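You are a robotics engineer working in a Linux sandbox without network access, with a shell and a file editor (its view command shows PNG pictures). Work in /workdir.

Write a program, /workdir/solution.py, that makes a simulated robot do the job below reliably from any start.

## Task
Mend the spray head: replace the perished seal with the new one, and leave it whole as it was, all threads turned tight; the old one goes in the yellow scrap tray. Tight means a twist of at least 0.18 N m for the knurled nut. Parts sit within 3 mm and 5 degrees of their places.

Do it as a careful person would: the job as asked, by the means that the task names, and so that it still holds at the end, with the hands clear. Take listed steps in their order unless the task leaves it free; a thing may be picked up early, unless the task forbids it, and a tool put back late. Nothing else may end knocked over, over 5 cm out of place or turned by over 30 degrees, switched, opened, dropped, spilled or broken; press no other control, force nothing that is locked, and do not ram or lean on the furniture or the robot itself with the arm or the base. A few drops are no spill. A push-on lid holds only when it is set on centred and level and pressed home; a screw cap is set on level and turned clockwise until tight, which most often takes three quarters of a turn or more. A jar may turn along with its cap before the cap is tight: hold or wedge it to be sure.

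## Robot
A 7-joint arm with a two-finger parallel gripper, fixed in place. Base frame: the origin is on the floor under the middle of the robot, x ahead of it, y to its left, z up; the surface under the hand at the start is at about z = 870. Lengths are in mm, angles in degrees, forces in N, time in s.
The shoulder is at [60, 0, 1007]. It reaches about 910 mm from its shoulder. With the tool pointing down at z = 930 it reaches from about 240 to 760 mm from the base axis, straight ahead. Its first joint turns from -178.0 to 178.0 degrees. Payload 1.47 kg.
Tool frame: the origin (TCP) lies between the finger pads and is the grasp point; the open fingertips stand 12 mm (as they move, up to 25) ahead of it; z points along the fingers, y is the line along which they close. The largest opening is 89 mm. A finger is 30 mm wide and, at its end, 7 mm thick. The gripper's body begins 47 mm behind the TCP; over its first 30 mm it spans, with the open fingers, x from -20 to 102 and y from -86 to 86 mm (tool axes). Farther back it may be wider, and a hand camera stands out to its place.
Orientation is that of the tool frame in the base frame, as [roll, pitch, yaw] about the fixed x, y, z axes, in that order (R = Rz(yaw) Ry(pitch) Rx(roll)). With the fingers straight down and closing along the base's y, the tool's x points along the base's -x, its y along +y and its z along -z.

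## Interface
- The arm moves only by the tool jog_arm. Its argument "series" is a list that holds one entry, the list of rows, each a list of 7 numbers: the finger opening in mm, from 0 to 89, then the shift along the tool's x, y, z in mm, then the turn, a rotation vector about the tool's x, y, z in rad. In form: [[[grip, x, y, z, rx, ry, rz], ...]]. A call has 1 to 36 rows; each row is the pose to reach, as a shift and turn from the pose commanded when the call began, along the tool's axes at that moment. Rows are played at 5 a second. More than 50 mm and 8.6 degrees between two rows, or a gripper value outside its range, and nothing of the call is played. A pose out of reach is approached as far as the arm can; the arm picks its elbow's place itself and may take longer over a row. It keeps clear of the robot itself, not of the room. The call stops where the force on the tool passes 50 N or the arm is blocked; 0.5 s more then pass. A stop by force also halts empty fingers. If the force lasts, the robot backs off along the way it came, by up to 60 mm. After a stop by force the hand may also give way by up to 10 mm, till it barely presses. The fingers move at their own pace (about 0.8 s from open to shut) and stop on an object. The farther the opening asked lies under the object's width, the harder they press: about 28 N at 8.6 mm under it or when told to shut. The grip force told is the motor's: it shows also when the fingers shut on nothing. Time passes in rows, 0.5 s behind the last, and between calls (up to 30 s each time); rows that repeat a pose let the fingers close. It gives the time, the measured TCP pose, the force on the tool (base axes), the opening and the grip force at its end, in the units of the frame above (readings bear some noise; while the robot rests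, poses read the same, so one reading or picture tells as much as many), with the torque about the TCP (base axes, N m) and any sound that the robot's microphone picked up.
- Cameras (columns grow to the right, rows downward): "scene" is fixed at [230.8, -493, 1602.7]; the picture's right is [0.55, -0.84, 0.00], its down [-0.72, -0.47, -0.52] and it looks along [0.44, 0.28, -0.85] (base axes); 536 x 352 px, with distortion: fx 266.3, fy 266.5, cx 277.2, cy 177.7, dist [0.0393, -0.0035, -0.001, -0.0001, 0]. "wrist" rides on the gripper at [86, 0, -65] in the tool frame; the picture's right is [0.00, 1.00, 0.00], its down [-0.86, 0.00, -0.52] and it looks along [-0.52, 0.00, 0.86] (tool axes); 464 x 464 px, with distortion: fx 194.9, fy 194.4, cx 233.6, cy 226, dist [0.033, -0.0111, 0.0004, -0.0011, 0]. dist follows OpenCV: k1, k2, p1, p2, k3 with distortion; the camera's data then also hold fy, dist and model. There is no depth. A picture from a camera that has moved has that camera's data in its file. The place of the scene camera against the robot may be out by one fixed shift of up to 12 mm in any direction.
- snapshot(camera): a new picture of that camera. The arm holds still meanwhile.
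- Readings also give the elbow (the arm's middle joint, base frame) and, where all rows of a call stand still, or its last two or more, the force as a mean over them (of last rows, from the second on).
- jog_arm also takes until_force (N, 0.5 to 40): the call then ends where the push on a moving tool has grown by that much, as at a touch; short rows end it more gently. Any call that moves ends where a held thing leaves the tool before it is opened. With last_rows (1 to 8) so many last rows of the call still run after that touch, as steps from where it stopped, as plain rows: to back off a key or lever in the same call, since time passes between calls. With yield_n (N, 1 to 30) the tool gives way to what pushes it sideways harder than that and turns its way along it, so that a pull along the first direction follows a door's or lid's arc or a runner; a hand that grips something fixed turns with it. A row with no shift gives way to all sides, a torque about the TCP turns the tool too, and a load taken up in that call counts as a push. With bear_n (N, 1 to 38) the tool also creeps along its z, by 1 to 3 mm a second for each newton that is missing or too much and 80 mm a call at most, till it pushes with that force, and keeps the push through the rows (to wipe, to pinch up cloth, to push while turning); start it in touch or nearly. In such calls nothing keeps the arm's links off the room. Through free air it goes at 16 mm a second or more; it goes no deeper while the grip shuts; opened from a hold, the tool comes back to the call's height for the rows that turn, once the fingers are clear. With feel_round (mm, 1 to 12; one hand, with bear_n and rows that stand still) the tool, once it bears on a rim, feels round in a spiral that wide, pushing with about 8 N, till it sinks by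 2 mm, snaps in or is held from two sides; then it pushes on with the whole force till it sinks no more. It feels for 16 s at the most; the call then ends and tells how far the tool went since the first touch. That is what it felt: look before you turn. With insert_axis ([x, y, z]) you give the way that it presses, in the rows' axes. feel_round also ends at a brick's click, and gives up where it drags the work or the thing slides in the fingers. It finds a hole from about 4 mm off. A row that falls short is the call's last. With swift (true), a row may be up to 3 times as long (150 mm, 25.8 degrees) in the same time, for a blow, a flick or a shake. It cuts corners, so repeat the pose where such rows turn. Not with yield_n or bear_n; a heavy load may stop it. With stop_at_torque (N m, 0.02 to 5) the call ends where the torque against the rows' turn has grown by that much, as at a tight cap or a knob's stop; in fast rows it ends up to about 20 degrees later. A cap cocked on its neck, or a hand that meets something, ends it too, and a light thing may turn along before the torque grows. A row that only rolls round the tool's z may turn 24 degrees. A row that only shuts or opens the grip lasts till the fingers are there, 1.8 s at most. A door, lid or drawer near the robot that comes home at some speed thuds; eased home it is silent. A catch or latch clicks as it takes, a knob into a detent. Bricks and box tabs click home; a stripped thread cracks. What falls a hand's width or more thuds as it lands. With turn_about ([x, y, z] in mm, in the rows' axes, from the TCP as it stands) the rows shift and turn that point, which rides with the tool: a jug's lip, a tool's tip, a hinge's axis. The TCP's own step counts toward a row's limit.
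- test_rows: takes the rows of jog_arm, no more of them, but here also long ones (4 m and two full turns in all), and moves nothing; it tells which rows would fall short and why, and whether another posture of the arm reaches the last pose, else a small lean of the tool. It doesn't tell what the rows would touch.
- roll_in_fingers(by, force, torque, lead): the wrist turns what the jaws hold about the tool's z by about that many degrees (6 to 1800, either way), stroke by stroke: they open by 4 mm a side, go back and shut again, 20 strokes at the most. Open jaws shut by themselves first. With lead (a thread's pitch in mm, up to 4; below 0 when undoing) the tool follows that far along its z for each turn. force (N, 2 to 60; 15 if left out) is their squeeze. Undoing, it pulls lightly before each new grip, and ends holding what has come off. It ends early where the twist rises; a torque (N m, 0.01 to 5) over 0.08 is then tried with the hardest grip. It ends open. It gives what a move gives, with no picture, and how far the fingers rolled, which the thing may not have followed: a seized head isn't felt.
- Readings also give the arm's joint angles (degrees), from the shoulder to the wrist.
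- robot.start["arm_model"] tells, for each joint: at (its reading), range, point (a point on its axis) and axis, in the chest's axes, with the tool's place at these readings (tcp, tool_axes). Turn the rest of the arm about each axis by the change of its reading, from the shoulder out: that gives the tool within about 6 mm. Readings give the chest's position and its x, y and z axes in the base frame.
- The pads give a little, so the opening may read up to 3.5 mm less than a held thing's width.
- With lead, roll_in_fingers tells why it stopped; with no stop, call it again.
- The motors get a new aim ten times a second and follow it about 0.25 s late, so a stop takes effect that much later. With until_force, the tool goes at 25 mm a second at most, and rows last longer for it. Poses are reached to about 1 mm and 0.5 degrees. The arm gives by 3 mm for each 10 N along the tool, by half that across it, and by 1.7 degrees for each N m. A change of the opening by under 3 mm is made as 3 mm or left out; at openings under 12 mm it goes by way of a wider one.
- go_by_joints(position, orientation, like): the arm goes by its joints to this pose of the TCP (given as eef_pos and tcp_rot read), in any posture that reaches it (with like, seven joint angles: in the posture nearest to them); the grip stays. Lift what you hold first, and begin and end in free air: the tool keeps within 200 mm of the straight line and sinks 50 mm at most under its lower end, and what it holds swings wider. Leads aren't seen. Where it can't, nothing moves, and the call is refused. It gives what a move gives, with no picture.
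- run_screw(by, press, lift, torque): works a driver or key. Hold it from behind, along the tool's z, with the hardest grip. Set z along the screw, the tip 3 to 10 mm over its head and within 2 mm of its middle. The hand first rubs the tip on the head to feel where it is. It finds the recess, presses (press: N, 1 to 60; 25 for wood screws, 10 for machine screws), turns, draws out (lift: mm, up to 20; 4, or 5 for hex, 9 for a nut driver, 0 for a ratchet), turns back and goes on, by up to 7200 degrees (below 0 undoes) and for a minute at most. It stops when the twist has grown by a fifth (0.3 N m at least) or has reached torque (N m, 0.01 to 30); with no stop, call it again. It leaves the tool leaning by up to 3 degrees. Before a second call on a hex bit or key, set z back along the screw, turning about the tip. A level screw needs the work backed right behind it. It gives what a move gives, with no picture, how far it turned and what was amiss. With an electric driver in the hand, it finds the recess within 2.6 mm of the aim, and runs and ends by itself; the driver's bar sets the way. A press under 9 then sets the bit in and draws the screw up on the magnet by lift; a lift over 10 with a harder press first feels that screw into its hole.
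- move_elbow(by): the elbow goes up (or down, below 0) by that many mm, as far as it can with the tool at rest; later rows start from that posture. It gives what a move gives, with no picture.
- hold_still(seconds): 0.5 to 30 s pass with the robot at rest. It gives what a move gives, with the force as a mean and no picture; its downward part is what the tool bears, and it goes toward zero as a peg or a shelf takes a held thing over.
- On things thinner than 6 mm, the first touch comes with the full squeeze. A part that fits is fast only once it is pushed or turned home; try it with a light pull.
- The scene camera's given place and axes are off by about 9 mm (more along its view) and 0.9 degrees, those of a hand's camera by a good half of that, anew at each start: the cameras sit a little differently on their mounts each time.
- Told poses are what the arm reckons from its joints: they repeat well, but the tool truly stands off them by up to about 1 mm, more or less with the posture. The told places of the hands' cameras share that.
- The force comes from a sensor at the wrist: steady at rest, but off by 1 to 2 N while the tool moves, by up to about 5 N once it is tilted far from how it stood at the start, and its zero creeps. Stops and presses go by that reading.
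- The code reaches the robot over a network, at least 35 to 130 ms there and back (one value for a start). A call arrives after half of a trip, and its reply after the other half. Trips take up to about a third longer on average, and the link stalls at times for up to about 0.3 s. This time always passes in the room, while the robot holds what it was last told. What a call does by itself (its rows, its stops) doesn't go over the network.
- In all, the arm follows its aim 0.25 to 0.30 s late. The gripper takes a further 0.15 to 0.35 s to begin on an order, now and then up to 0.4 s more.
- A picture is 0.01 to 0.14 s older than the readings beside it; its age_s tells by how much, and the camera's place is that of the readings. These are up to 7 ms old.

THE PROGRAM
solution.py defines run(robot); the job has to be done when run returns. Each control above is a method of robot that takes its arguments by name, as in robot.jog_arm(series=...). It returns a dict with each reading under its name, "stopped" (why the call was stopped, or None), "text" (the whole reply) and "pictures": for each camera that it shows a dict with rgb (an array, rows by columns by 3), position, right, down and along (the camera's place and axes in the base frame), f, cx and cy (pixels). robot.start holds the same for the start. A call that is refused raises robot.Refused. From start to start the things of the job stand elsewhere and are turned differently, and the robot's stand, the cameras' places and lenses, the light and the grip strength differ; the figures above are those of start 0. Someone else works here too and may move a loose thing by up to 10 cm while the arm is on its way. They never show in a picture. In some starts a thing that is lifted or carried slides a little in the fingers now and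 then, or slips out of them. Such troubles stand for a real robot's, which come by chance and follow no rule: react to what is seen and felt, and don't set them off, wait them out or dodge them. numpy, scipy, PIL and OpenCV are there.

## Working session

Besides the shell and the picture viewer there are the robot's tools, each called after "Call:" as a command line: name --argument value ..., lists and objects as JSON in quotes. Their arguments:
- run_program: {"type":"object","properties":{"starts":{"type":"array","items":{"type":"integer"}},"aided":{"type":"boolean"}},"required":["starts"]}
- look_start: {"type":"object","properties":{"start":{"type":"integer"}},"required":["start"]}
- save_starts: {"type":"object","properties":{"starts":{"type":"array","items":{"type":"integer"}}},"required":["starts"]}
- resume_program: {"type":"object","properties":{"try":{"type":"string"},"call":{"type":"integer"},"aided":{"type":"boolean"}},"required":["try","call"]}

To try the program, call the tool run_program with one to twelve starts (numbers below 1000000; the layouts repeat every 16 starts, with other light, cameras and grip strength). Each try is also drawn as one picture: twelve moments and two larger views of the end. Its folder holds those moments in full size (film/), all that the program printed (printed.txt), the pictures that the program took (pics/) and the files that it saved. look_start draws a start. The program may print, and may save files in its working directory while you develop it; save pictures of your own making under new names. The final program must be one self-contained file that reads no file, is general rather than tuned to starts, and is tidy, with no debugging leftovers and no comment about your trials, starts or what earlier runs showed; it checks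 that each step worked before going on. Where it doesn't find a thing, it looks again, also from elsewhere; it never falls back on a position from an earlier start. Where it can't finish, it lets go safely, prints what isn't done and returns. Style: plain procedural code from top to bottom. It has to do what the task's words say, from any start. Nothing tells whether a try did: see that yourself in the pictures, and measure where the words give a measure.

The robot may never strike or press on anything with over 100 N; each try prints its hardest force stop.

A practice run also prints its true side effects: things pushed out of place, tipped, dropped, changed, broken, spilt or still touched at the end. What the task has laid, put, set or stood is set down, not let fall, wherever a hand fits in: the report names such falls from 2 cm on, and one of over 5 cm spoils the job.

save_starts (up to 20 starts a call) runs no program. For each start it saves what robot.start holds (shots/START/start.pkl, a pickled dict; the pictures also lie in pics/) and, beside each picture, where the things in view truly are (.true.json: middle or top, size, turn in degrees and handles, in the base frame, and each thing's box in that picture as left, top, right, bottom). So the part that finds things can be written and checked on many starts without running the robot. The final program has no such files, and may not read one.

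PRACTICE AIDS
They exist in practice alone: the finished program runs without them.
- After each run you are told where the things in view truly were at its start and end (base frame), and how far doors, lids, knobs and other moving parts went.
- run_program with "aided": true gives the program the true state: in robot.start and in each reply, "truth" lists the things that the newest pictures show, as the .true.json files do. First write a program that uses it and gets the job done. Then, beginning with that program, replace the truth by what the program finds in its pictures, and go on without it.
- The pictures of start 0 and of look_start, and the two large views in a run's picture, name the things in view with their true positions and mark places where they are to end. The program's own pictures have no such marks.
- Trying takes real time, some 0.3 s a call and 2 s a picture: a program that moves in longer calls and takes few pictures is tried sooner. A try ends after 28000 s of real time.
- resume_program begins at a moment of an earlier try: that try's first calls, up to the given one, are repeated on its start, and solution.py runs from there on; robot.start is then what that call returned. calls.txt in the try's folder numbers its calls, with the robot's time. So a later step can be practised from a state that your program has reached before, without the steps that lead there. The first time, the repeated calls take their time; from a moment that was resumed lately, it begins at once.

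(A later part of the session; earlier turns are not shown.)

View /workdir/view/a.png

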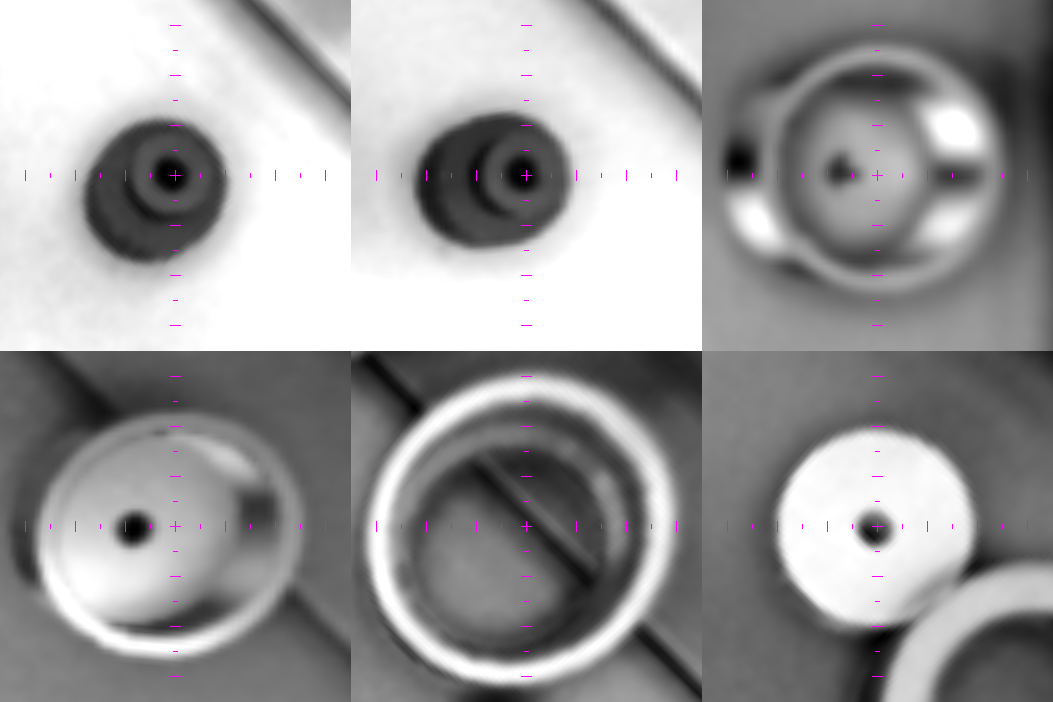

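```bash
cd /workdir; ls; ls dev2; wc -l dev2/*.py; cat dev2/a_head.py
```

```text
__pycache__
dev
dev2
dev2_v1
pics
runs
shots
solution.py
start0
view
a_head.py
b_vision.py
build.sh
c_move.py
cal0.pkl
cal11.pkl
cal12.pkl
cal14.pkl
cal2.pkl
d_task.py
fallen.py
hook.py
lg
off.py
slide.py
t1.py
t10.py
t11.py
t2.py
t3.py
t4.py
t5.py
t6.py
t7.py
t8.py
t9.py
vis0.py
x_drop.py
x_post.py
x_probe.py
x_reach.py
  113 dev2/a_head.py
  228 dev2/b_vision.py
  205 dev2/c_move.py
  717 dev2/d_task.py
   29 dev2/fallen.py
   47 dev2/hook.py
   24 dev2/off.py
   15 dev2/slide.py
   30 dev2/t1.py
   12 dev2/t10.py
   11 dev2/t11.py
   35 dev2/t2.py
   35 dev2/t3.py
   17 dev2/t4.py
   14 dev2/t5.py
   15 dev2/t6.py
   27 dev2/t7.py
   26 dev2/t8.py
   11 dev2/t9.py
   63 dev2/vis0.py
   59 dev2/x_drop.py
   27 dev2/x_post.py
   35 dev2/x_probe.py
   17 dev2/x_reach.py
 1812 total
"""Mend the spray head: strip it, change its seal, build it up again and tighten the nut.

Lengths are in mm, angles in degrees. A stance is (heading, lean): the compass direction in
which the hand camera stands out, and how far the hand leans over toward that side.
"""
from contextlib import suppress
from itertools import combinations, product
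from types import SimpleNamespace

import cv2
import numpy as np
from scipy.ndimage import gaussian_filter1d, map_coordinates
from scipy.optimize import least_squares
from scipy.spatial.transform import Rotation

UP = np.array([0.0, 0.0, 1.0])
SHOULDER = np.array([60.0, 0.0, 1007.0])

# Heights over the table.
BOARD, TRAY_FLOOR, PEG_SEAT, BASE_TOP, FLANGE, STUD_TOP, NUT_TOP = 8, 12, 17, 32, 70, 104, 107
RING_OVER_BASE = 62
KNOB_ROWS, KNOB_PITCH = np.array([156, 240, 326, 410]), 180
THREAD = 6          # turns of the nut, at 1 mm each
TIGHT = 0.30        # N m

S = SimpleNamespace()   # what is known of the robot and the room


class Retry(Exception):
    """A step went wrong in a way that another go can mend."""


class GiveUp(Exception):
    """The job cannot be finished."""


# ---------------------------------------------------------------- the things of the job

def circle(radius, count, depth=0.0, sign=1, at=(0.0, 0.0)):
    """Points of a round edge: x, y, normal, and the depth of the wall that hangs from it.

    A depth below 0 marks an edge that shows only where its wall is turned away.
    """
    a = np.arange(count) * 2 * np.pi / count
    c, s = np.cos(a), np.sin(a)
    return np.c_[at[0] + radius * c, at[1] + radius * s, sign * c, sign * s, np.full(count, depth)]


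def dots(count, pitch_radius, radius, points):
    return np.vstack([circle(radius, points, at=p[:2]) for p in circle(pitch_radius, count)])


def oblong(length, width, depth, corner):
    sides = ((length, width, 1, 0), (length, width, -1, 0), (width, length, 0, 1), (width, length, 0, -1))
    return np.array([[nx * a / 2 - ny * t, ny * a / 2 + nx * t, nx, ny, depth] for a, b, nx, ny in sides
                     for t in np.linspace(corner - b / 2, b / 2 - corner, 20)])


def thing(colour, edges, height, radius, yaws=(0,), rounding=0.0, **more):
    return SimpleNamespace(colour=colour, edges=edges, height=height, radius=radius, yaws=yaws,
                           rounding=rounding, **more)


# seat: height of the part's foot on the head; entry: that height where it begins to slide on;
# tips: height of the fingertips over its foot; squeeze: opening asked for to hold it.
SEAL = np.r_[circle(17, 40, 8), circle(8.9, 24, -1, sign=-1)]
THINGS = {
    'base': thing('red', oblong(100, 84, 24, 7), 24, 66, range(0, 180, 5), 3.0),
    'tray': thing('yellow', oblong(110, 75, 18, 12), 18, 67, range(0, 180, 5), 2.0),
    'nut': thing('dark', np.r_[circle(13.25, 40, 12), circle(3, 10)], 17, 13.3,
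                 seat=96, entry=104, tips=6, squeeze=17),
    'ring': thing('blue', np.r_[circle(29.6, 48, 18), circle(20.55, 32, sign=-1)], 18, 29.6,
                  seat=76, entry=90, tips=7, squeeze=56),
    'plate': thing('dark', np.r_[dots(18, 17.45, 1.1, 4), circle(3.6, 10)], 20, 24.5, range(0, 20, 4),
                   seat=70, entry=86, tips=6, squeeze=40),
    'disc': thing('dark', np.r_[dots(8, 12.08, 3.2, 8), circle(3.4, 8)], 8, 19.5, range(0, 45, 5),
                  seat=78, entry=104, tips=1.5, squeeze=31),
    'old seal': thing('brown', SEAL, 8, 17, seat=70, entry=78, tips=1.5, squeeze=31),
    'new seal': thing('green', SEAL, 8, 17, seat=70, entry=78, tips=1.5, squeeze=31),
}
RING_WALL = SimpleNamespace(offset=21.9, width=14.8, open=22, squeeze=9, release=19.5, tips=13.5, short=8.5)


# ---------------------------------------------------------------- geometry

def compass(angle):
    return np.array([np.cos(np.radians(angle)), np.sin(np.radians(angle)), 0.0])


def bearing(v):
    return np.degrees(np.arctan2(v[1], v[0]))


def turn(vector):
    return Rotation.from_rotvec(vector, degrees=True).as_matrix()


def at_height(p, z):
    return np.array([p[0], p[1], z], float)


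def apart(p, q):
    return np.hypot(p[0] - q[0], p[1] - q[1])


def tool_axes(stance):
    return turn([0, 0, stance[0]]) @ turn([0, stance[1], 0]) @ np.diag([1.0, -1.0, -1.0])


def fingertip(gap):
    """How far the fingertips stand ahead of the TCP at this opening."""
    return np.sqrt(55 ** 2 - (gap / 2 - 9) ** 2) - 30.04
```

```bash
cd /workdir; cat dev2/b_vision.py
```

```text
# ---------------------------------------------------------------- seeing

def look():
    """Takes a picture with the hand camera and sorts it into colour maps."""
    picture = S.robot.snapshot(camera='wrist')['pictures']['wrist']
    keep(picture)  #D
    rgb = np.asarray(picture['rgb'], np.float32)
    pixels = rgb.reshape(-1, 3)
    bright = pixels.max(1)
    grey = pixels[(bright > 40) & (bright < 235) & (pixels.min(1) > 0.65 * bright)]
    if len(grey):
        rgb = rgb / np.median(grey / grey.mean(1, keepdims=True), 0)
    r, g, b = cv2.split(cv2.GaussianBlur(rgb, (0, 0), 0.6))
    level = np.maximum(np.maximum(r, g), b) + 20
    maps = {'red': r - np.maximum(g, b), 'green': g - np.maximum(r, b), 'blue': b - np.maximum(r, g),
            'yellow': np.minimum(r, g) - b, 'dark': -level,
            'brown': 200 * (r - np.maximum(g, b)) / level, 'level': level}
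    view = SimpleNamespace(
        maps=maps, eye=np.array(picture['position'], float), dist=np.array(picture['dist'], float),
        axes=np.c_[picture['right'], picture['down'], picture['along']],
        lens=np.array([[picture['f'], 0, picture['cx']], [0, picture['fy'], picture['cy']], [0, 0, 1]]))
    view.rgb = picture['rgb']  #D
    maps['open'] = open_sight(view)
    return view


def camera(view, mount=None):
    """Place and axes of the camera, corrected by how it truly sits on its mount."""
    mount = S.mount if mount is None else mount
    return view.eye + view.axes @ mount[:3], view.axes @ turn(mount[3:])


def project(view, points, mount=None):
    eye, axes = camera(view, mount)
    q = (points - eye) @ axes
    x, y = np.moveaxis(q[..., :2] / np.maximum(q[..., 2:], 1), -1, 0)
    r2 = np.minimum(x * x + y * y, 3.5)
    k1, k2, p1, p2, k3 = view.dist
    s = 1 + r2 * (k1 + r2 * (k2 + r2 * k3))
    bent = np.stack([x * s + 2 * p1 * x * y + p2 * (r2 + 2 * x * x),
                     y * s + 2 * p2 * x * y + p1 * (r2 + 2 * y * y)], -1)
    return bent * np.diag(view.lens)[:2] + view.lens[:2, 2]


def sight_line(view, pixel):
    eye, axes = camera(view)
    ray = axes @ np.r_[cv2.undistortPoints(np.array([[pixel]], float), view.lens, view.dist).ravel(), 1]
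    return eye, ray / np.linalg.norm(ray)


def sample(view, name, pixels):
    mode = 'constant' if name == 'open' else 'nearest'
    return map_coordinates(view.maps[name], [pixels[..., 1], pixels[..., 0]], order=1, mode=mode)


def open_sight(view):
    """1 where the picture shows the room, 0 where it shows the hand itself."""
    place, axes = measured()
    y, z = S.reading['finger_gap'] / 2, fingertip(S.reading['finger_gap'])
    links = ((15, [(y - 0.5, z), (y + 8, z), (y - 0.5, z - 14), (y + 8, z - 14)]),
             (15, [(y - 0.5, z - 13), (y + 14, z - 13), (y - 0.5, z - 45), (y + 14, z - 45)]),
             (16, [(y, z - 42), (y + 21, z - 42), (17, -55), (y + 42, -55)]))
    mask = np.zeros(view.maps['level'].shape, np.float32)
    mask[3:int(0.8 * len(mask)), 3:-3] = 1
    for side, (half, corners) in product((1, -1), links):
        points = np.array([[x, side * a, b] for x in (-half, half) for a, b in corners])
        cv2.fillConvexPoly(mask, cv2.convexHull(project(view, place + points @ axes.T).astype(np.int32)), 0)
    return mask if S.calibrated else cv2.erode(mask, np.ones((25, 25), np.uint8))


def outline(view, name, top, axes):
    """The edges of a thing that this view would show: points and tangents in the base frame."""
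    shape = THINGS[name]
    flat = np.array([1, 1, 0])
    points, normals = shape.edges[:, :3] * flat, shape.edges[:, 2:] * flat
    eye = (camera(view)[0] - top) @ axes
    facing = ((eye - points) * normals).sum(1) > 0
    points[:, 2] -= facing * shape.edges[:, 4]
    tangents = np.cross(UP, normals)
    graze = np.cross(tangents, eye - points)
    graze /= np.linalg.norm(graze, axis=1, keepdims=True)
    points += shape.rounding * (graze - normals + np.where(facing, 1, -1)[:, None] * UP)
    sharp = ~(facing & (shape.edges[:, 4] < 0))
    return top + points[sharp] @ axes.T, tangents[sharp] @ axes.T


def plan(view, name, centre, half, step=1.0):
    """A colour map as seen from straight above, on the level square about centre."""
    x, y = np.meshgrid(np.arange(-half, half + 1) * step, np.arange(-half, half + 1) * step)
    return sample(view, name, project(view, centre + np.stack([x, y, 0 * x], -1)))


def match(view, name, near, reach, yaws=None):
    """The best upright match of a thing's edges within reach of near: score, top, axes."""
    shape = THINGS[name]
    half = int(reach + shape.radius + 60)
    blur = 0.6 if shape.colour == 'dark' else 1.2
    gy, gx = np.gradient(cv2.GaussianBlur(plan(view, shape.colour, near, half), (0, 0), blur))
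    weight = plan(view, 'open', near, half) / (np.hypot(gx, gy) + 0.025 * plan(view, 'level', near, half))
    gx, gy = gx * weight, gy * weight
    eye = camera(view)[0]
    cell = min(int(reach), 20)
    cells = np.arange(-int((reach - 1) // (2 * cell)), int((reach - 1) // (2 * cell)) + 1) * 2 * cell
    best = (-1.0, near, np.eye(3))
    for dx, dy, yaw in product(cells, cells, shape.yaws if yaws is None else yaws):
        centre, axes = near + [dx, dy, 0], turn([0, 0, yaw])
        points, tangents = outline(view, name, centre, axes)
        spots = (eye + (points - eye) * (near[2] - eye[2]) / (points[:, 2:] - eye[2]) - near)[:, :2]
        corners = np.clip(np.rint(spots).astype(int) + half - cell, 0, 2 * (half - cell))
        score = np.zeros((2 * cell + 1, 2 * cell + 1), np.float32)
        for (i, j), (tx, ty, _) in zip(corners, tangents):
            window = np.s_[j:j + 2 * cell + 1, i:i + 2 * cell + 1]
            score += tx * gy[window] - ty * gx[window]
        j, i = np.unravel_index(score.argmax(), score.shape)
        if score[j, i] / len(points) > best[0]:
            best = (score[j, i] / len(points), centre + [i - cell, j - cell, 0], axes)
    return best


def find_edges(view, name, top, axes, reach, over=0):
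    """Pairs a thing's expected edge points with the sharpest edge within reach pixels across them.

    The thing stands over top by over; the points are given from top, in its axes.
    """
    points, tangents = outline(view, name, top + over * axes[:, 2], axes)
    pixels = project(view, points)
    along = project(view, points + tangents) - pixels
    across = np.c_[-along[:, 1], along[:, 0]] / np.linalg.norm(along, axis=1, keepdims=True)
    steps = np.arange(-reach - 1, reach + 1.01, 0.25)
    profile = sample(view, THINGS[name].colour, pixels[:, None] + steps[:, None] * across[:, None])
    fall = -4 * gaussian_filter1d(profile, 2.0, axis=1, order=1, mode='nearest')
    k = fall[:, 3:-3].argmax(1) + 3
    before, peak, after = (fall[np.arange(len(k)), k + d] for d in (-1, 0, 1))
    shift = steps[k] + 0.125 * (before - after) / np.minimum(before - 2 * peak + after, -1e-6)
    shown = sample(view, 'open', pixels) > 0.99
    found = shown & (peak > np.maximum(before, after)) & (peak > 0.025 * sample(view, 'level', pixels))
    return SimpleNamespace(view=view, name=name, over=over, points=(points[found] - top) @ axes,
                           across=across[found], pixels=(pixels + shift[:, None] * across)[found],
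                           agree=(found & (abs(shift) < 0.8)).sum() / max(shown.sum(), len(shown) / 2))


def solve(edges, top, axes, rise=0.0, tilt=0.0, mount=False):
    """The pose that fits the found edges best; with mount, the camera's seat on the hand is fitted along.

    rise and tilt tell by about how much the height and the lean may differ from those given.
    """
    spread = np.r_[50, 50, rise, tilt, tilt, 20, np.array([6, 6, 6, 0.6, 0.6, 0.6]) * mount]
    free = spread > 0

    def unpack(values):
        change = np.zeros(12)
        change[free] = values
        return top + change[:3], turn(change[3:6]) @ axes, S.mount + change[6:]

    def misfit(values):
        place, turned, seat = unpack(values)
        errors = [((project(e.view, place + e.points @ turned.T, seat) - e.pixels) * e.across).sum(1) for e in edges]
        return np.r_[0.4 * np.arcsinh(np.concatenate(errors) / 0.4),
                     0.6 * (values + np.r_[np.zeros(6), S.mount][free]) / spread[free]]

    top, axes, S.mount = unpack(least_squares(misfit, np.zeros(free.sum()), max_nfev=40, ftol=1e-4).x)
    return top, axes


def refine(view, name, top, axes, rise=0.0, tilt=0.0, reaches=(4, 2.5, 1.5, 1.5)):
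    """Fits a thing to its edges in the view: top, axes and the share of its edges that agree."""
    for reach in reaches:
        top, axes = solve([find_edges(view, name, top, axes, reach)], top, axes, rise, tilt)
    return top, axes, find_edges(view, name, top, axes, 1.5).agree


def colour_patches(view, colour, z):
    """Where the larger patches of a colour would lie if they were at height z."""
    mask = (view.maps[colour] > 0.25 * view.maps['level']) & (view.maps['open'] > 0)
    count, _, stats, centres = cv2.connectedComponentsWithStats(mask.astype(np.uint8))
    places = []
    for i in sorted(range(1, count), key=lambda k: -stats[k, 4])[:6]:
        eye, ray = sight_line(view, centres[i])
        if stats[i, 4] > 25 and ray[2] < -0.2:
            places.append(eye + ray * (z - eye[2]) / ray[2])
    return places


def dark_discs(view):
    """Sight lines to round dark spots on a light ground, with their angular radius."""
    grey = view.maps['level'] - 20
    ground = cv2.morphologyEx(grey, cv2.MORPH_CLOSE, np.ones((41, 41), np.uint8))
    depth = cv2.distanceTransform(cv2.resize(((grey < 0.42 * ground) & (ground > 50)).astype(np.uint8), None,
                                             fx=2, fy=2), cv2.DIST_L2, 5) / 2
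    count, labels = cv2.connectedComponents((depth > 2.2).astype(np.uint8))
    discs = []
    for i in range(1, count):
        rows, columns = np.nonzero(labels == i)
        inner = depth[rows, columns]
        core = inner > 0.75 * inner.max()
        pixel = np.array([columns[core].mean(), rows[core].mean()]) / 2 - 0.25
        if len(rows) < 36 * inner.max() ** 2 and sample(view, 'open', pixel[None])[0] > 0.99:
            eye, ray = sight_line(view, pixel)
            discs.append((eye, ray, inner.max() / view.lens[0, 0] * (ray @ camera(view)[1][:, 2])))
    return discs


def find_cabinet(views):
    """The wall cabinet, as the upright plane on which the dark discs form its grid of knobs.

    Returns the direction in which it faces and the foot of one column of knobs, or None.
    """
    discs = [disc for view in views for disc in dark_discs(view)]
    if len(discs) < 8:
        return None
    eyes, rays, sizes = map(np.array, zip(*discs))
    depths = np.arange(-60.0, 260.0, 2.0)
    best = (12, None)
    for angle in bearing(SHOULDER - S.head) + np.arange(-75, 76):
        out, along = compass(angle), compass(angle + 90)
        ranges = ((S.head - eyes) @ out - depths[:, None]) / np.minimum(rays @ out, -0.01)
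        points = eyes - S.head + ranges[..., None] * rays
        weights = np.exp(-(abs(points[..., 2:] - KNOB_ROWS).min(-1) / 12) ** 2) * (abs(ranges * sizes - 12) < 4)
        phase = np.angle((weights * np.exp(2j * np.pi * (points @ along) / KNOB_PITCH)).sum(1))
        column = phase * KNOB_PITCH / (2 * np.pi)
        aside = (points @ along - column[:, None] + KNOB_PITCH / 2) % KNOB_PITCH - KNOB_PITCH / 2
        scores = (weights * np.exp(-(aside / 12) ** 2)).sum(1)
        k = scores.argmax()
        if scores[k] > best[0]:
            best = (scores[k], (out, S.head - depths[k] * out + column[k] * along))
    dbg.cab = best[0]  #D
    return best[1]
```

```bash
cd /workdir; cat dev2/c_move.py
```

```text
# ---------------------------------------------------------------- room for the hand

def mark(name, centre, z_top, half=(0, 0), radius=0, yaw=0, z_foot=0, wall=0):
    """Notes an obstacle: an upright box with round corners, hollow if it has a wall."""
    S.solids[name] = [centre[0], centre[1], yaw, *half, radius, z_foot, z_top, wall]


def distances(points, skip=()):
    """How far each point lies from the nearest obstacle."""
    rows = [row for name, row in S.solids.items() if name not in skip]
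    if not rows:
        return np.full(len(points), 1000.0)
    x, y, yaw, half_x, half_y, radius, z_foot, z_top, wall = np.array(rows, float).T[:, :, None]
    offset = (points[:, 0] - x + 1j * (points[:, 1] - y)) * np.exp(-1j * np.radians(yaw))

    def beyond(a, b):
        return np.hypot(np.maximum(a, 0), np.maximum(b, 0)) + np.minimum(np.maximum(a, b), 0)

    flat = beyond(abs(offset.real) - half_x, abs(offset.imag) - half_y) - radius
    flat = np.where(wall > 0, abs(flat + wall / 2) - wall / 2, flat)
    return beyond(flat, np.maximum(z_foot - points[:, 2], points[:, 2] - z_top)).min(0)


def hand_balls(gap):
    """The hand and wrist as balls (x, y, z, radius) in the tool frame."""
    y, z = gap / 2, fingertip(gap)
    balls = [(90, b, -68, 21) for b in (-28, 0, 28)] + [(55, 0, -90, 30)]
    balls += [(0, 0, c, 45) for c in range(-115, -320, -20)]
    balls += [(-41, b, c, 15) for b in (-9, 9) for c in (-82, -104, -126)]
    for side in (1, -1):
        balls += [(a, side * (y + 3.5), z - 3.5, 3.5) for a in (-11.5, 0, 11.5)]
        balls += [(a, side * (y + 6), z - c, 6) for a in (-9, 9) for c in (14, 26, 38)]
        balls += [(0, side * max(y + 22, 35), c, 20) for c in (-45, -65, -85)]
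    return np.array(balls, float)


def room(place, stance, gap, skip=(), load=False):
    """How far the hand, with its load if asked, is from touching anything or from its reach's end."""
    axes, balls = tool_axes(stance), hand_balls(gap)
    centres, radii = place + balls[:, :3] @ axes.T, balls[:, 3]
    floor = (centres[:, 2] - radii)[radii > 10].min() - S.table - 15
    if load and S.held:
        part = THINGS[S.held]
        rim = np.c_[circle(part.radius - 2, 10)[:, :2], np.full(10, 2 - part.height)]
        centres, radii = np.r_[centres, place + axes @ S.hold + rim], np.r_[radii, np.full(10, 2)]
    wrist = place - 247 * axes[:, 2] - SHOULDER
    inward = axes[:, 2] * (wrist @ axes[:, 2]) - wrist
    stretch = 655 - np.linalg.norm(wrist + 76 * inward / np.linalg.norm(inward))
    return min((distances(centres, skip) - radii).min(), floor, stretch, apart(place, SHOULDER) - 215)


def headings(place):
    """The headings that the wrist can take at this place, clear of its end stop."""
    return bearing(place - SHOULDER) + 360 - S.side * np.arange(166.0, 20.0, -4.0)


def astray(heading):
    """How far the camera is turned from facing away from the cabinet."""
    return abs((heading - bearing(S.out) + 180) % 360 - 180)


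def best_stance(task, lean):
    """The heading that leaves the hand the most room at this lean: its cost, the stance and that room.

    A task is (a function that gives its TCP places for a stance, opening, obstacles to skip).
    """
    places, gap, skip = task
    options = []
    for heading in headings(places((0, 0))[0]):
        free = min(room(p, (heading, lean), gap, skip) for p in places((heading, lean)))
        options.append((0.4 * max(10 - free, 0) ** 2 + 0.03 * astray(heading), (heading, lean), free))
    return min(options)


def plan_move(source, target):
    """The stance for picking a part up, with a lean that also suits the place where it goes."""
    best = (np.inf, None, 0)
    for lean in range(0, 36, 3):
        (cost, stance, free), (later_cost, _, later_free) = best_stance(source, lean), best_stance(target, lean)
        best = min(best, (0.5 * lean + cost + later_cost, stance, min(free, later_free)))
        if best[0] < 0.5 * (lean + 3):
            break
    note('stance', np.round(best[1]).tolist(), 'room', best[2])  #D
    if best[2] < 0:
        raise GiveUp('there is no room for the hand')
    return best[1]


def widest_swing(places, gap):
    """The widest free range of headings at the head, with as little lean as will do: low, high, lean."""
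    best = (0, 0, 0)
    for lean in range(0, 21, 5):
        run = []
        for heading in headings(S.head):
            free = min(room(p, (heading, lean), gap, ('stack',)) for p in places((heading, lean)))
            run = (run + [heading])[-31:] if free > 7 else []
            if run and abs(run[-1] - run[0]) > best[1] - best[0]:
                best = (min(run), max(run), lean)
        if best[1] - best[0] >= 28:
            break
    return best


# ---------------------------------------------------------------- moving

def measured():
    reading = S.reading
    return np.array(reading['eef_pos'], float), Rotation.from_euler('xyz', reading['tcp_rot'], True).as_matrix()


def stance_now():
    """The stance that the arm was last told, its heading wound as the wrist is."""
    heading = bearing(S.axes[:, 1]) + 90
    wound = bearing(S.place - SHOULDER) + 360 - S.reading['joint angles'][6]
    return np.array([heading + 360 * round((wound - heading) / 360), -np.degrees(np.arcsin(S.axes[2, 0]))])


def jog(steps, **options):
    """Plays steps (opening, TCP place, tool axes); tells whether something stopped them."""
    def relative(place, axes):
        return np.r_[S.axes.T @ (place - S.place), Rotation.from_matrix(S.axes.T @ axes).as_rotvec()]

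    moves = np.array([relative(place, axes) for _, place, axes in steps])
    rows = [[float(step[0]), *map(float, move)] for step, move in zip(steps, moves)]
    S.reading = S.robot.jog_arm(series=[rows], **options)
    reached, told = relative(*measured()), moves[-1]
    stopped, short = bool(S.reading['stopped']), 'out of reach' in S.reading['text']
    if short:
        told = reached
    elif stopped:
        path = np.vstack([np.linspace(a, b, 40) for a, b in zip(np.r_[np.zeros((1, 6)), moves], moves)])
        told = path[np.linalg.norm((path - reached) * [1, 1, 1, 100, 100, 100], axis=1).argmin()]
    trace(rows, options, reached - told)  #D
    if np.linalg.norm(S.reading['ft_force']) < 1.5:
        told = told + 0.3 * (reached - told)
    S.place, S.axes = S.place + S.axes @ told[:3], S.axes @ Rotation.from_rotvec(told[3:]).as_matrix()
    S.gap = steps[-1][0]
    if S.held and not gripping():
        name, S.held = S.held, None
        S.tops[name] = at_height(S.place, S.table + THINGS[name].height)
        S.lost.add(name)
        raise Retry(f'the {name} slipped out of the fingers')
    if short:
        lift_elbow()
        raise Retry('the arm fell short')
    return stopped


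def lift_elbow():
    """With the elbow on top, the joints stay clear of their end stops."""
    S.reading = S.robot.move_elbow(by=200)
    trace([[S.gap]], {}, np.zeros(6))  #D


def gripping():
    return S.reading['grip_force'] > 1.5 and 'left' not in str(S.reading['stopped'])


def glide(place, stance=None, gap=None, pace=35.0, **options):
    """Moves straight, pace mm a row; tells whether something stopped the move."""
    start, first = S.place, stance_now()
    S.stance = np.array(S.stance if stance is None else stance, float)
    gap = S.gap if gap is None else gap
    count = int(max(np.linalg.norm(place - start) / pace, np.linalg.norm(S.stance - first) / 7.5)) + 1
    steps = [(gap, start + (place - start) * k / count, tool_axes(first + (S.stance - first) * k / count))
             for k in range(1, count + 1)]
    return any(jog(steps[k:k + 22], **options) for k in range(0, count, 22))


def set_gap(gap):
    jog([(gap, S.place, S.axes)])


def travel(place, stance, gap=None):
    """Goes to a pose through free air: straight if there is room, else higher and farther out."""
    gap = S.gap if gap is None else gap
    start, first, wide = S.place, stance_now(), max(gap, S.gap)
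    stance = np.array(stance, float)
    high = max(start[2], place[2], S.table + NUT_TOP + 45)
    routes = [[(place, stance)]]
    for near, far in sorted(product((0, 30, 70), repeat=2), key=sum):
        routes.append([(at_height(start + near * S.out, high), first),
                       (at_height(place + far * S.out, high), stance), (place, stance)])

    def least_room(route):
        legs = zip([(start, first)] + route, route)
        return min(room(p + (q - p) * t, a + (b - a) * t, wide, load=True) for (p, a), (q, b) in legs
                   for t in np.linspace(0, 1, int(np.linalg.norm(q - p) / 12 + np.linalg.norm(b - a) / 8) + 2))

    needed = min(10, room(start, first, wide, load=True), room(place, stance, wide, load=True)) - 0.7
    route = next((r for r in routes if least_room(r) > needed), None) or max(routes, key=least_room)
    note('travel', routes.index(route) if route is routes[0] else len(route), 'needed', needed, 'has', least_room(route))  #D
    if least_room(route) < min(-5, room(start, first, wide, load=True) - 1):
        raise Retry('the way is blocked')
    for k, (point, pose) in enumerate(route):
        if k == len(route) - 1 or np.linalg.norm(point - S.place) + np.linalg.norm(pose - S.stance) > 1:
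            if glide(point, pose, gap):
                raise Retry('the hand met something on its way')


def rise(height):
    """Draws the hand back from the work: up, and outward if it leans."""
    glide(S.place + height * UP, pace=12)
```

```bash
cd /workdir; sed -n 1,330p dev2/d_task.py
```

```text
# ---------------------------------------------------------------- finding things

def note_head(top, axes):
    S.head, S.head_axes = at_height(top, S.table), axes
    mark('base', top, S.table + BASE_TOP, (50, 42), yaw=bearing(axes[:, 0]))
    mark('lever', top, S.table + 55, radius=52)
    mark('stack', top, S.table + (NUT_TOP + THREAD if 'nut' in S.stack else STUD_TOP), radius=30)
    for name in S.stack:
        S.tops[name] = seated(name)


def note_tray(top, axes):
    S.tray = top
    mark('tray', top, top[2], (47, 29.5), 8, bearing(axes[:, 0]), wall=4.5)


def note_part(name, top):
    S.tops[name] = top
    mark(name, top, top[2], radius=THINGS[name].radius)


def seated(name):
    """The middle of a part's top when it sits on the head."""
    return S.head + (THINGS[name].seat + THINGS[name].height) * UP


def spot(view, name, height, least):
    """A coloured thing anywhere in the view, height over the table: top and axes, or None."""
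    found = []
    for near in colour_patches(view, THINGS[name].colour, S.table + height):
        if apart(near, SHOULDER) < 900:
            score, top, axes = match(view, name, near, 40 if THINGS[name].radius > 30 else 15)
            if name == 'base' and 'ring' in S.stack:
                score = min(score, match(view, 'ring', top + RING_OVER_BASE * UP, 8)[0] + 0.05)
            found.append((score, top, axes))
    score, top, axes = max(found, key=lambda f: f[0], default=(0, None, None))
    note('spot', name, score, top)  #D
    if score < least:
        return None
    if name == 'base':
        crosswise = match(view, name, top, 20, [bearing(axes[:, 1])])[1:]
        top, axes = max((top, axes), crosswise, key=lambda pose: refine(view, name, *pose, rise=12)[2])
    return refine(view, name, top, axes, tilt=3 * (name == 'tray'))[:2]


def overview(azimuth, radius=290, height=300):
    """A picture of the bench from well back, the hand at this azimuth from the shoulder."""
    if S.place[2] < S.table + height - 20:
        glide(at_height(S.place + 80 * S.out * ('cabinet' in S.solids), S.table + height))
    place = at_height(SHOULDER + radius * compass(azimuth), S.table + height)
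    if glide(place, (azimuth + 360 - 158 * S.side, 30)):
        raise GiveUp('the hand met something while looking round')
    return look()


def survey():
    """Finds the head, the new seal, the tray and the cabinet from afar."""
    views, found = [], {}
    wanted = {'base': (BASE_TOP, 0.38), 'new seal': (PEG_SEAT + 8, 0.42), 'tray': (BOARD + 18, 0.5)}

    def take(azimuth, **how):
        views.append(overview(azimuth, **how))
        for name, (height, least) in wanted.items():
            seen = spot(views[-1], name, height, least)
            if seen:
                found[name] = seen

    for azimuth in (-20, 20, -60, 60, -100, 100):
        take(azimuth)
        if 'base' in found:
            break
    else:
        raise GiveUp('the spray head was not found')
    note_head(*found['base'])
    middle = bearing(S.head - SHOULDER)
    lift_elbow()
    take(middle + 22)
    take(middle - 26)
    take(middle, radius=330, height=320)
    for aside in (-45, 45, -10, 10):
        if len(found) < len(wanted) or not find_cabinet(views):
            take(middle + aside, radius=310 - aside / 2)
    if len(found) < len(wanted):
        raise GiveUp(f'not found: {", ".join(sorted(set(wanted) - set(found)))}')
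    note_head(*found['base'])
    note_tray(*found['tray'])
    note_part('new seal', found['new seal'][0])
    S.peg, S.overviews = S.tops['new seal'], views
    map_bench(views)


def map_bench(views):
    """Notes the cabinet over the bench, and closes off what lies beyond the board's far end."""
    cabinet = find_cabinet(views)
    if cabinet:
        S.out, knob = cabinet
        yaw, lowest = bearing(S.out), S.table + KNOB_ROWS[0]
        mark('cabinet', knob - 224 * S.out, 2000, (200, 900), yaw=yaw, z_foot=lowest - 36)
        for k in range(-3, 4):
            mark(f'knobs {k}', knob + k * KNOB_PITCH * compass(yaw + 90) - 12 * S.out, 2000, (14, 14), yaw=yaw,
                 z_foot=lowest - 13)
        note('cabinet', yaw, dbg.cab, 'head n', (S.head - knob) @ S.out, 'seal n', (S.peg - knob) @ S.out)  #D
    elif 'cabinet' not in S.solids:
        S.out = compass(bearing(SHOULDER - S.head))
    along = np.cross(UP, S.out)
    along *= np.sign((S.head - S.peg) @ along)
    mark('beyond', S.peg + 500 * along, S.table + 270, (200, 200), yaw=bearing(along))


def over_head(stance, gap, clear=16):
    """The TCP place that keeps the fingertips clear by so much over the tight nut."""
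    corner = tool_axes(stance)[:, 2] * fingertip(gap) - 15 * np.sin(np.radians(stance[1])) * UP
    return S.head + (NUT_TOP + clear) * UP - corner


def pick_side():
    """Winds the wrist to that side of its end stop on which the camera can face away from the cabinet."""
    azimuth = bearing(S.head - SHOULDER)
    skew = (bearing(S.out) - bearing((S.head + S.peg) / 2 - SHOULDER)) % 360 - 180
    if skew * S.side < -6:
        place = at_height(SHOULDER + 290 * compass(azimuth), S.table + 300)
        glide(place, (azimuth + 360 - 150 * S.side, 0), 44)
        S.side = -S.side
        if glide(place, (azimuth + 360 - 150 * S.side, 0)):
            raise GiveUp('the hand met something while turning round')


def touch_nut():
    """The height of the nut's top, felt with the shut fingers."""
    task = (lambda s: [over_head(s, 0), over_head(s, 0, 0)], 44, ('stack',))
    stance = plan_move(task, task)
    corner = np.array([15.0 * (stance[1] > 0), 0, fingertip(0)])
    aside = 8 * compass(stance[0]) * (stance[1] > 0)
    place = S.head + NUT_TOP * UP - tool_axes(stance) @ corner + aside
    travel(place + 16 * UP, stance, 0)
    if not glide(place + 4 * UP, pace=2, until_force=3) and not glide(place - 8 * UP, pace=0.8, until_force=3):
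        raise Retry('the nut was not felt')
    place, axes = measured()
    height = (place + axes @ corner)[2]
    rise(16)
    glide(S.place, gap=44)
    return height


def head_edges(view):
    """The edges of the head's base and of its ring in a view, each fitted on its own."""
    near, eye = S.head + BASE_TOP * UP, camera(view)[0]
    yaws = bearing(S.head_axes[:, 0]) + np.arange(-6, 7, 3)
    tries = [match(view, 'base', eye + scale * (near - eye), 16, yaws) for scale in (0.92, 0.96, 1, 1.04, 1.08)]
    top, axes, _ = refine(view, 'base', *max(tries, key=lambda found: found[0])[1:], rise=8)
    ring = refine(view, 'ring', match(view, 'ring', top + RING_OVER_BASE * UP, 8)[1], axes, rise=3)[0]
    edges = [find_edges(view, 'base', top, axes, 1.5),
             find_edges(view, 'ring', ring - RING_OVER_BASE * UP, axes, 1.5, RING_OVER_BASE)]
    note('head_edges', top, np.array([e.agree for e in edges]))  #D
    if edges[0].agree < 0.4:
        raise Retry('the spray head has moved')
    return [e for e in edges if e.agree > 0.4]


def calibrate():
    """Learns how the camera sits on the hand, and the head's exact place and height."""
    edges = []

    def fit_head(view, rise):
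        edges.extend(head_edges(view))
        before = S.mount
        top, axes = solve(edges, at_height(S.head, S.table + BASE_TOP), S.head_axes, rise, mount=True)
        agree = [find_edges(e.view, e.name, top, axes, 1.5, e.over).agree for e in edges]
        note('calibrate', top, np.array(agree), S.mount)  #D
        if min(agree) < 0.3:
            S.mount = before
            raise Retry('the spray head has moved')
        note_head(top, axes)

    travel(S.head + 130 * S.out + 170 * UP, (min(headings(S.head), key=astray), 30), 76)
    lift_elbow()
    front = look()
    seen = spot(front, 'base', BASE_TOP, 0.38)
    if not seen:
        survey()
        raise Retry('the spray head has moved')
    note_head(*seen)
    fit_head(front, 1)
    poses = [(S.head + 30 * S.out + 38 * compass(h) + 150 * UP, (h, 12), 76) for h in headings(S.head)]
    fan = [pose for pose in poses if astray(pose[1][0]) < 90 and room(*pose) > 5]
    if not fan:
        raise GiveUp('there is no room for the hand at the spray head')
    for k in (0, len(fan) // 2, -1):
        travel(*fan[k])
        fit_head(look(), 1)
    lift_elbow()
    map_bench(S.overviews + [front])
    height = touch_nut()
    if abs(height - S.table - NUT_TOP) > 8:
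        raise Retry('the nut is not felt where it is seen')
    S.table = height - NUT_TOP
    note_head(S.head, S.head_axes)
    S.calibrated = True
    fit_head(look(), 0)
    map_bench(S.overviews + [front])
    seen = spot(front, 'tray', BOARD + 18, 0.45)
    if seen:
        note_tray(*seen)
    seen = spot(front, 'new seal', PEG_SEAT + 8, 0.42)
    if seen:
        note_part('new seal', seen[0])


def see_head(view):
    """Updates the head's place from its red base; False if it is not where it was."""
    yaw = bearing(S.head_axes[:, 0])
    score, top, axes = match(view, 'base', S.head + BASE_TOP * UP, 12, yaw + np.arange(-12, 13, 3))
    top, axes, agree = refine(view, 'base', top, axes, reaches=(3, 2, 1.5))
    note('head', score, agree, top - S.head, bearing(axes[:, 0]) - yaw)  #D
    if score < 0.33 or agree < 0.4:
        return False
    note_head(top, axes)
    return True


def vantage_points(near):
    """Moves the camera to one place after another over the bench, the nearest first; yields the views."""
    along = np.cross(UP, S.out)
    middle = (S.head + S.peg) / 2
    points = [near + 40 * S.out] + sorted((middle + a * along + b * S.out for a in (-130, 0, 130)
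                                           for b in (50, 150, 250)), key=lambda p: apart(p, near))
    for point in points:
        place = at_height(point, S.table + NUT_TOP + 55)
        options = [(room(place, (h, 8), 70 if not S.held else S.gap), h) for h in headings(place)[:16]]
        free, heading = max(options, key=lambda option: min(option[0], 15))
        if free > 5:
            travel(place, (heading, 8), None if S.held else 70)
            yield look(), at_height(place + 10 * compass(heading), S.table)


def find_head():
    for view, _ in vantage_points(S.head + 40 * S.out):
        for height in (BASE_TOP, BASE_TOP - BOARD):
            seen = spot(view, 'base', height, 0.38)
            if seen:
                return note_head(*seen)
    raise GiveUp('the spray head is lost')


def find_tray():
    for view, _ in vantage_points(S.tray + 30 * S.out):
        seen = spot(view, 'tray', BOARD + 18, 0.45)
        if seen:
            return note_tray(*seen)
    raise GiveUp('the scrap tray is lost')


def see_part(view, name, near, reach):
    """The middle of a part's top, within reach of near and at its height, or None."""
    score, top, axes = match(view, name, near, reach)
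    top, axes, agree = refine(view, name, top, axes, reaches=(2, 1.5, 1.5))
    note('part', name, score, agree, top - near)  #D
    return top if score > 0.4 and agree > (0.25 if name == 'old seal' else 0.55) else None


def find_part(name):
    """Searches the bench for a part that is not where it was left."""
    S.solids.pop(name, None)
    for view, middle in vantage_points(S.tops[name]):
        tries = [match(view, name, middle + (foot + THINGS[name].height) * UP, 100)
                 for foot in (0, BOARD, TRAY_FLOOR, PEG_SEAT, BASE_TOP)]
        top = see_part(view, name, max(tries, key=lambda found: found[0])[1], 3)
        if top is not None:
            S.lost.discard(name)
            return note_part(name, top)
    raise GiveUp(f'the {name} is lost')


# ---------------------------------------------------------------- handling parts

def grip_of(name):
    """How a part is taken where it lies now. The ring is soft off the head, so there it is taken by its wall."""
    part = THINGS[name]
    if name == 'ring' and name not in S.stack:
        return RING_WALL
    width = 2 * part.radius
    return SimpleNamespace(offset=0, width=width, open=width + 11, squeeze=part.squeeze, release=width + 8,
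                           tips=part.tips, short=0)


def grip_place(name, top, stance, grip):
    """The TCP place for holding a part whose top is at top; a leaning finger grips near its low corner."""
    shift, tips = 0, grip.tips
    if grip is not RING_WALL:
        shift = min(stance[1], 6)
        tips += max((15 - shift) * np.sin(np.radians(stance[1])) - 0.7, 0)
    return (top + (tips - THINGS[name].height) * UP
            - tool_axes(stance) @ [shift, -grip.offset, fingertip(grip.width)])


def headroom(name, top, on_head):
    """How far a part has to be lifted from there to be carried off."""
    foot = top[2] - THINGS[name].height - S.table
    return max((STUD_TOP + 6 if on_head else BOARD + 24) - foot, 20)


def task_at(name, top, grip, on_head):
    def places(stance):
        low = grip_place(name, top, stance, grip)
        return [low, low + headroom(name, top, on_head) * UP]

    return places, grip.open, ('stack', 'lever', name) if on_head else (name,)


def held_top():
    place, axes = measured()
    return place + axes @ S.hold


def carry_place(top):
    """The TCP place that brings the top of the held part to top."""
    return top - tool_axes(S.stance) @ S.hold


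def pick(name, target):
    """Looks at a part from close by, grips it and lifts it. target gives the task that follows."""
    if name in S.lost:
        find_part(name)
    grip, on_head = grip_of(name), name in S.stack
    for _ in range(5):
        top = S.tops[name]
        here = task_at(name, top, grip, on_head)
        stance = plan_move(here, target(name, grip))
        hover = here[0](stance)[1]
```

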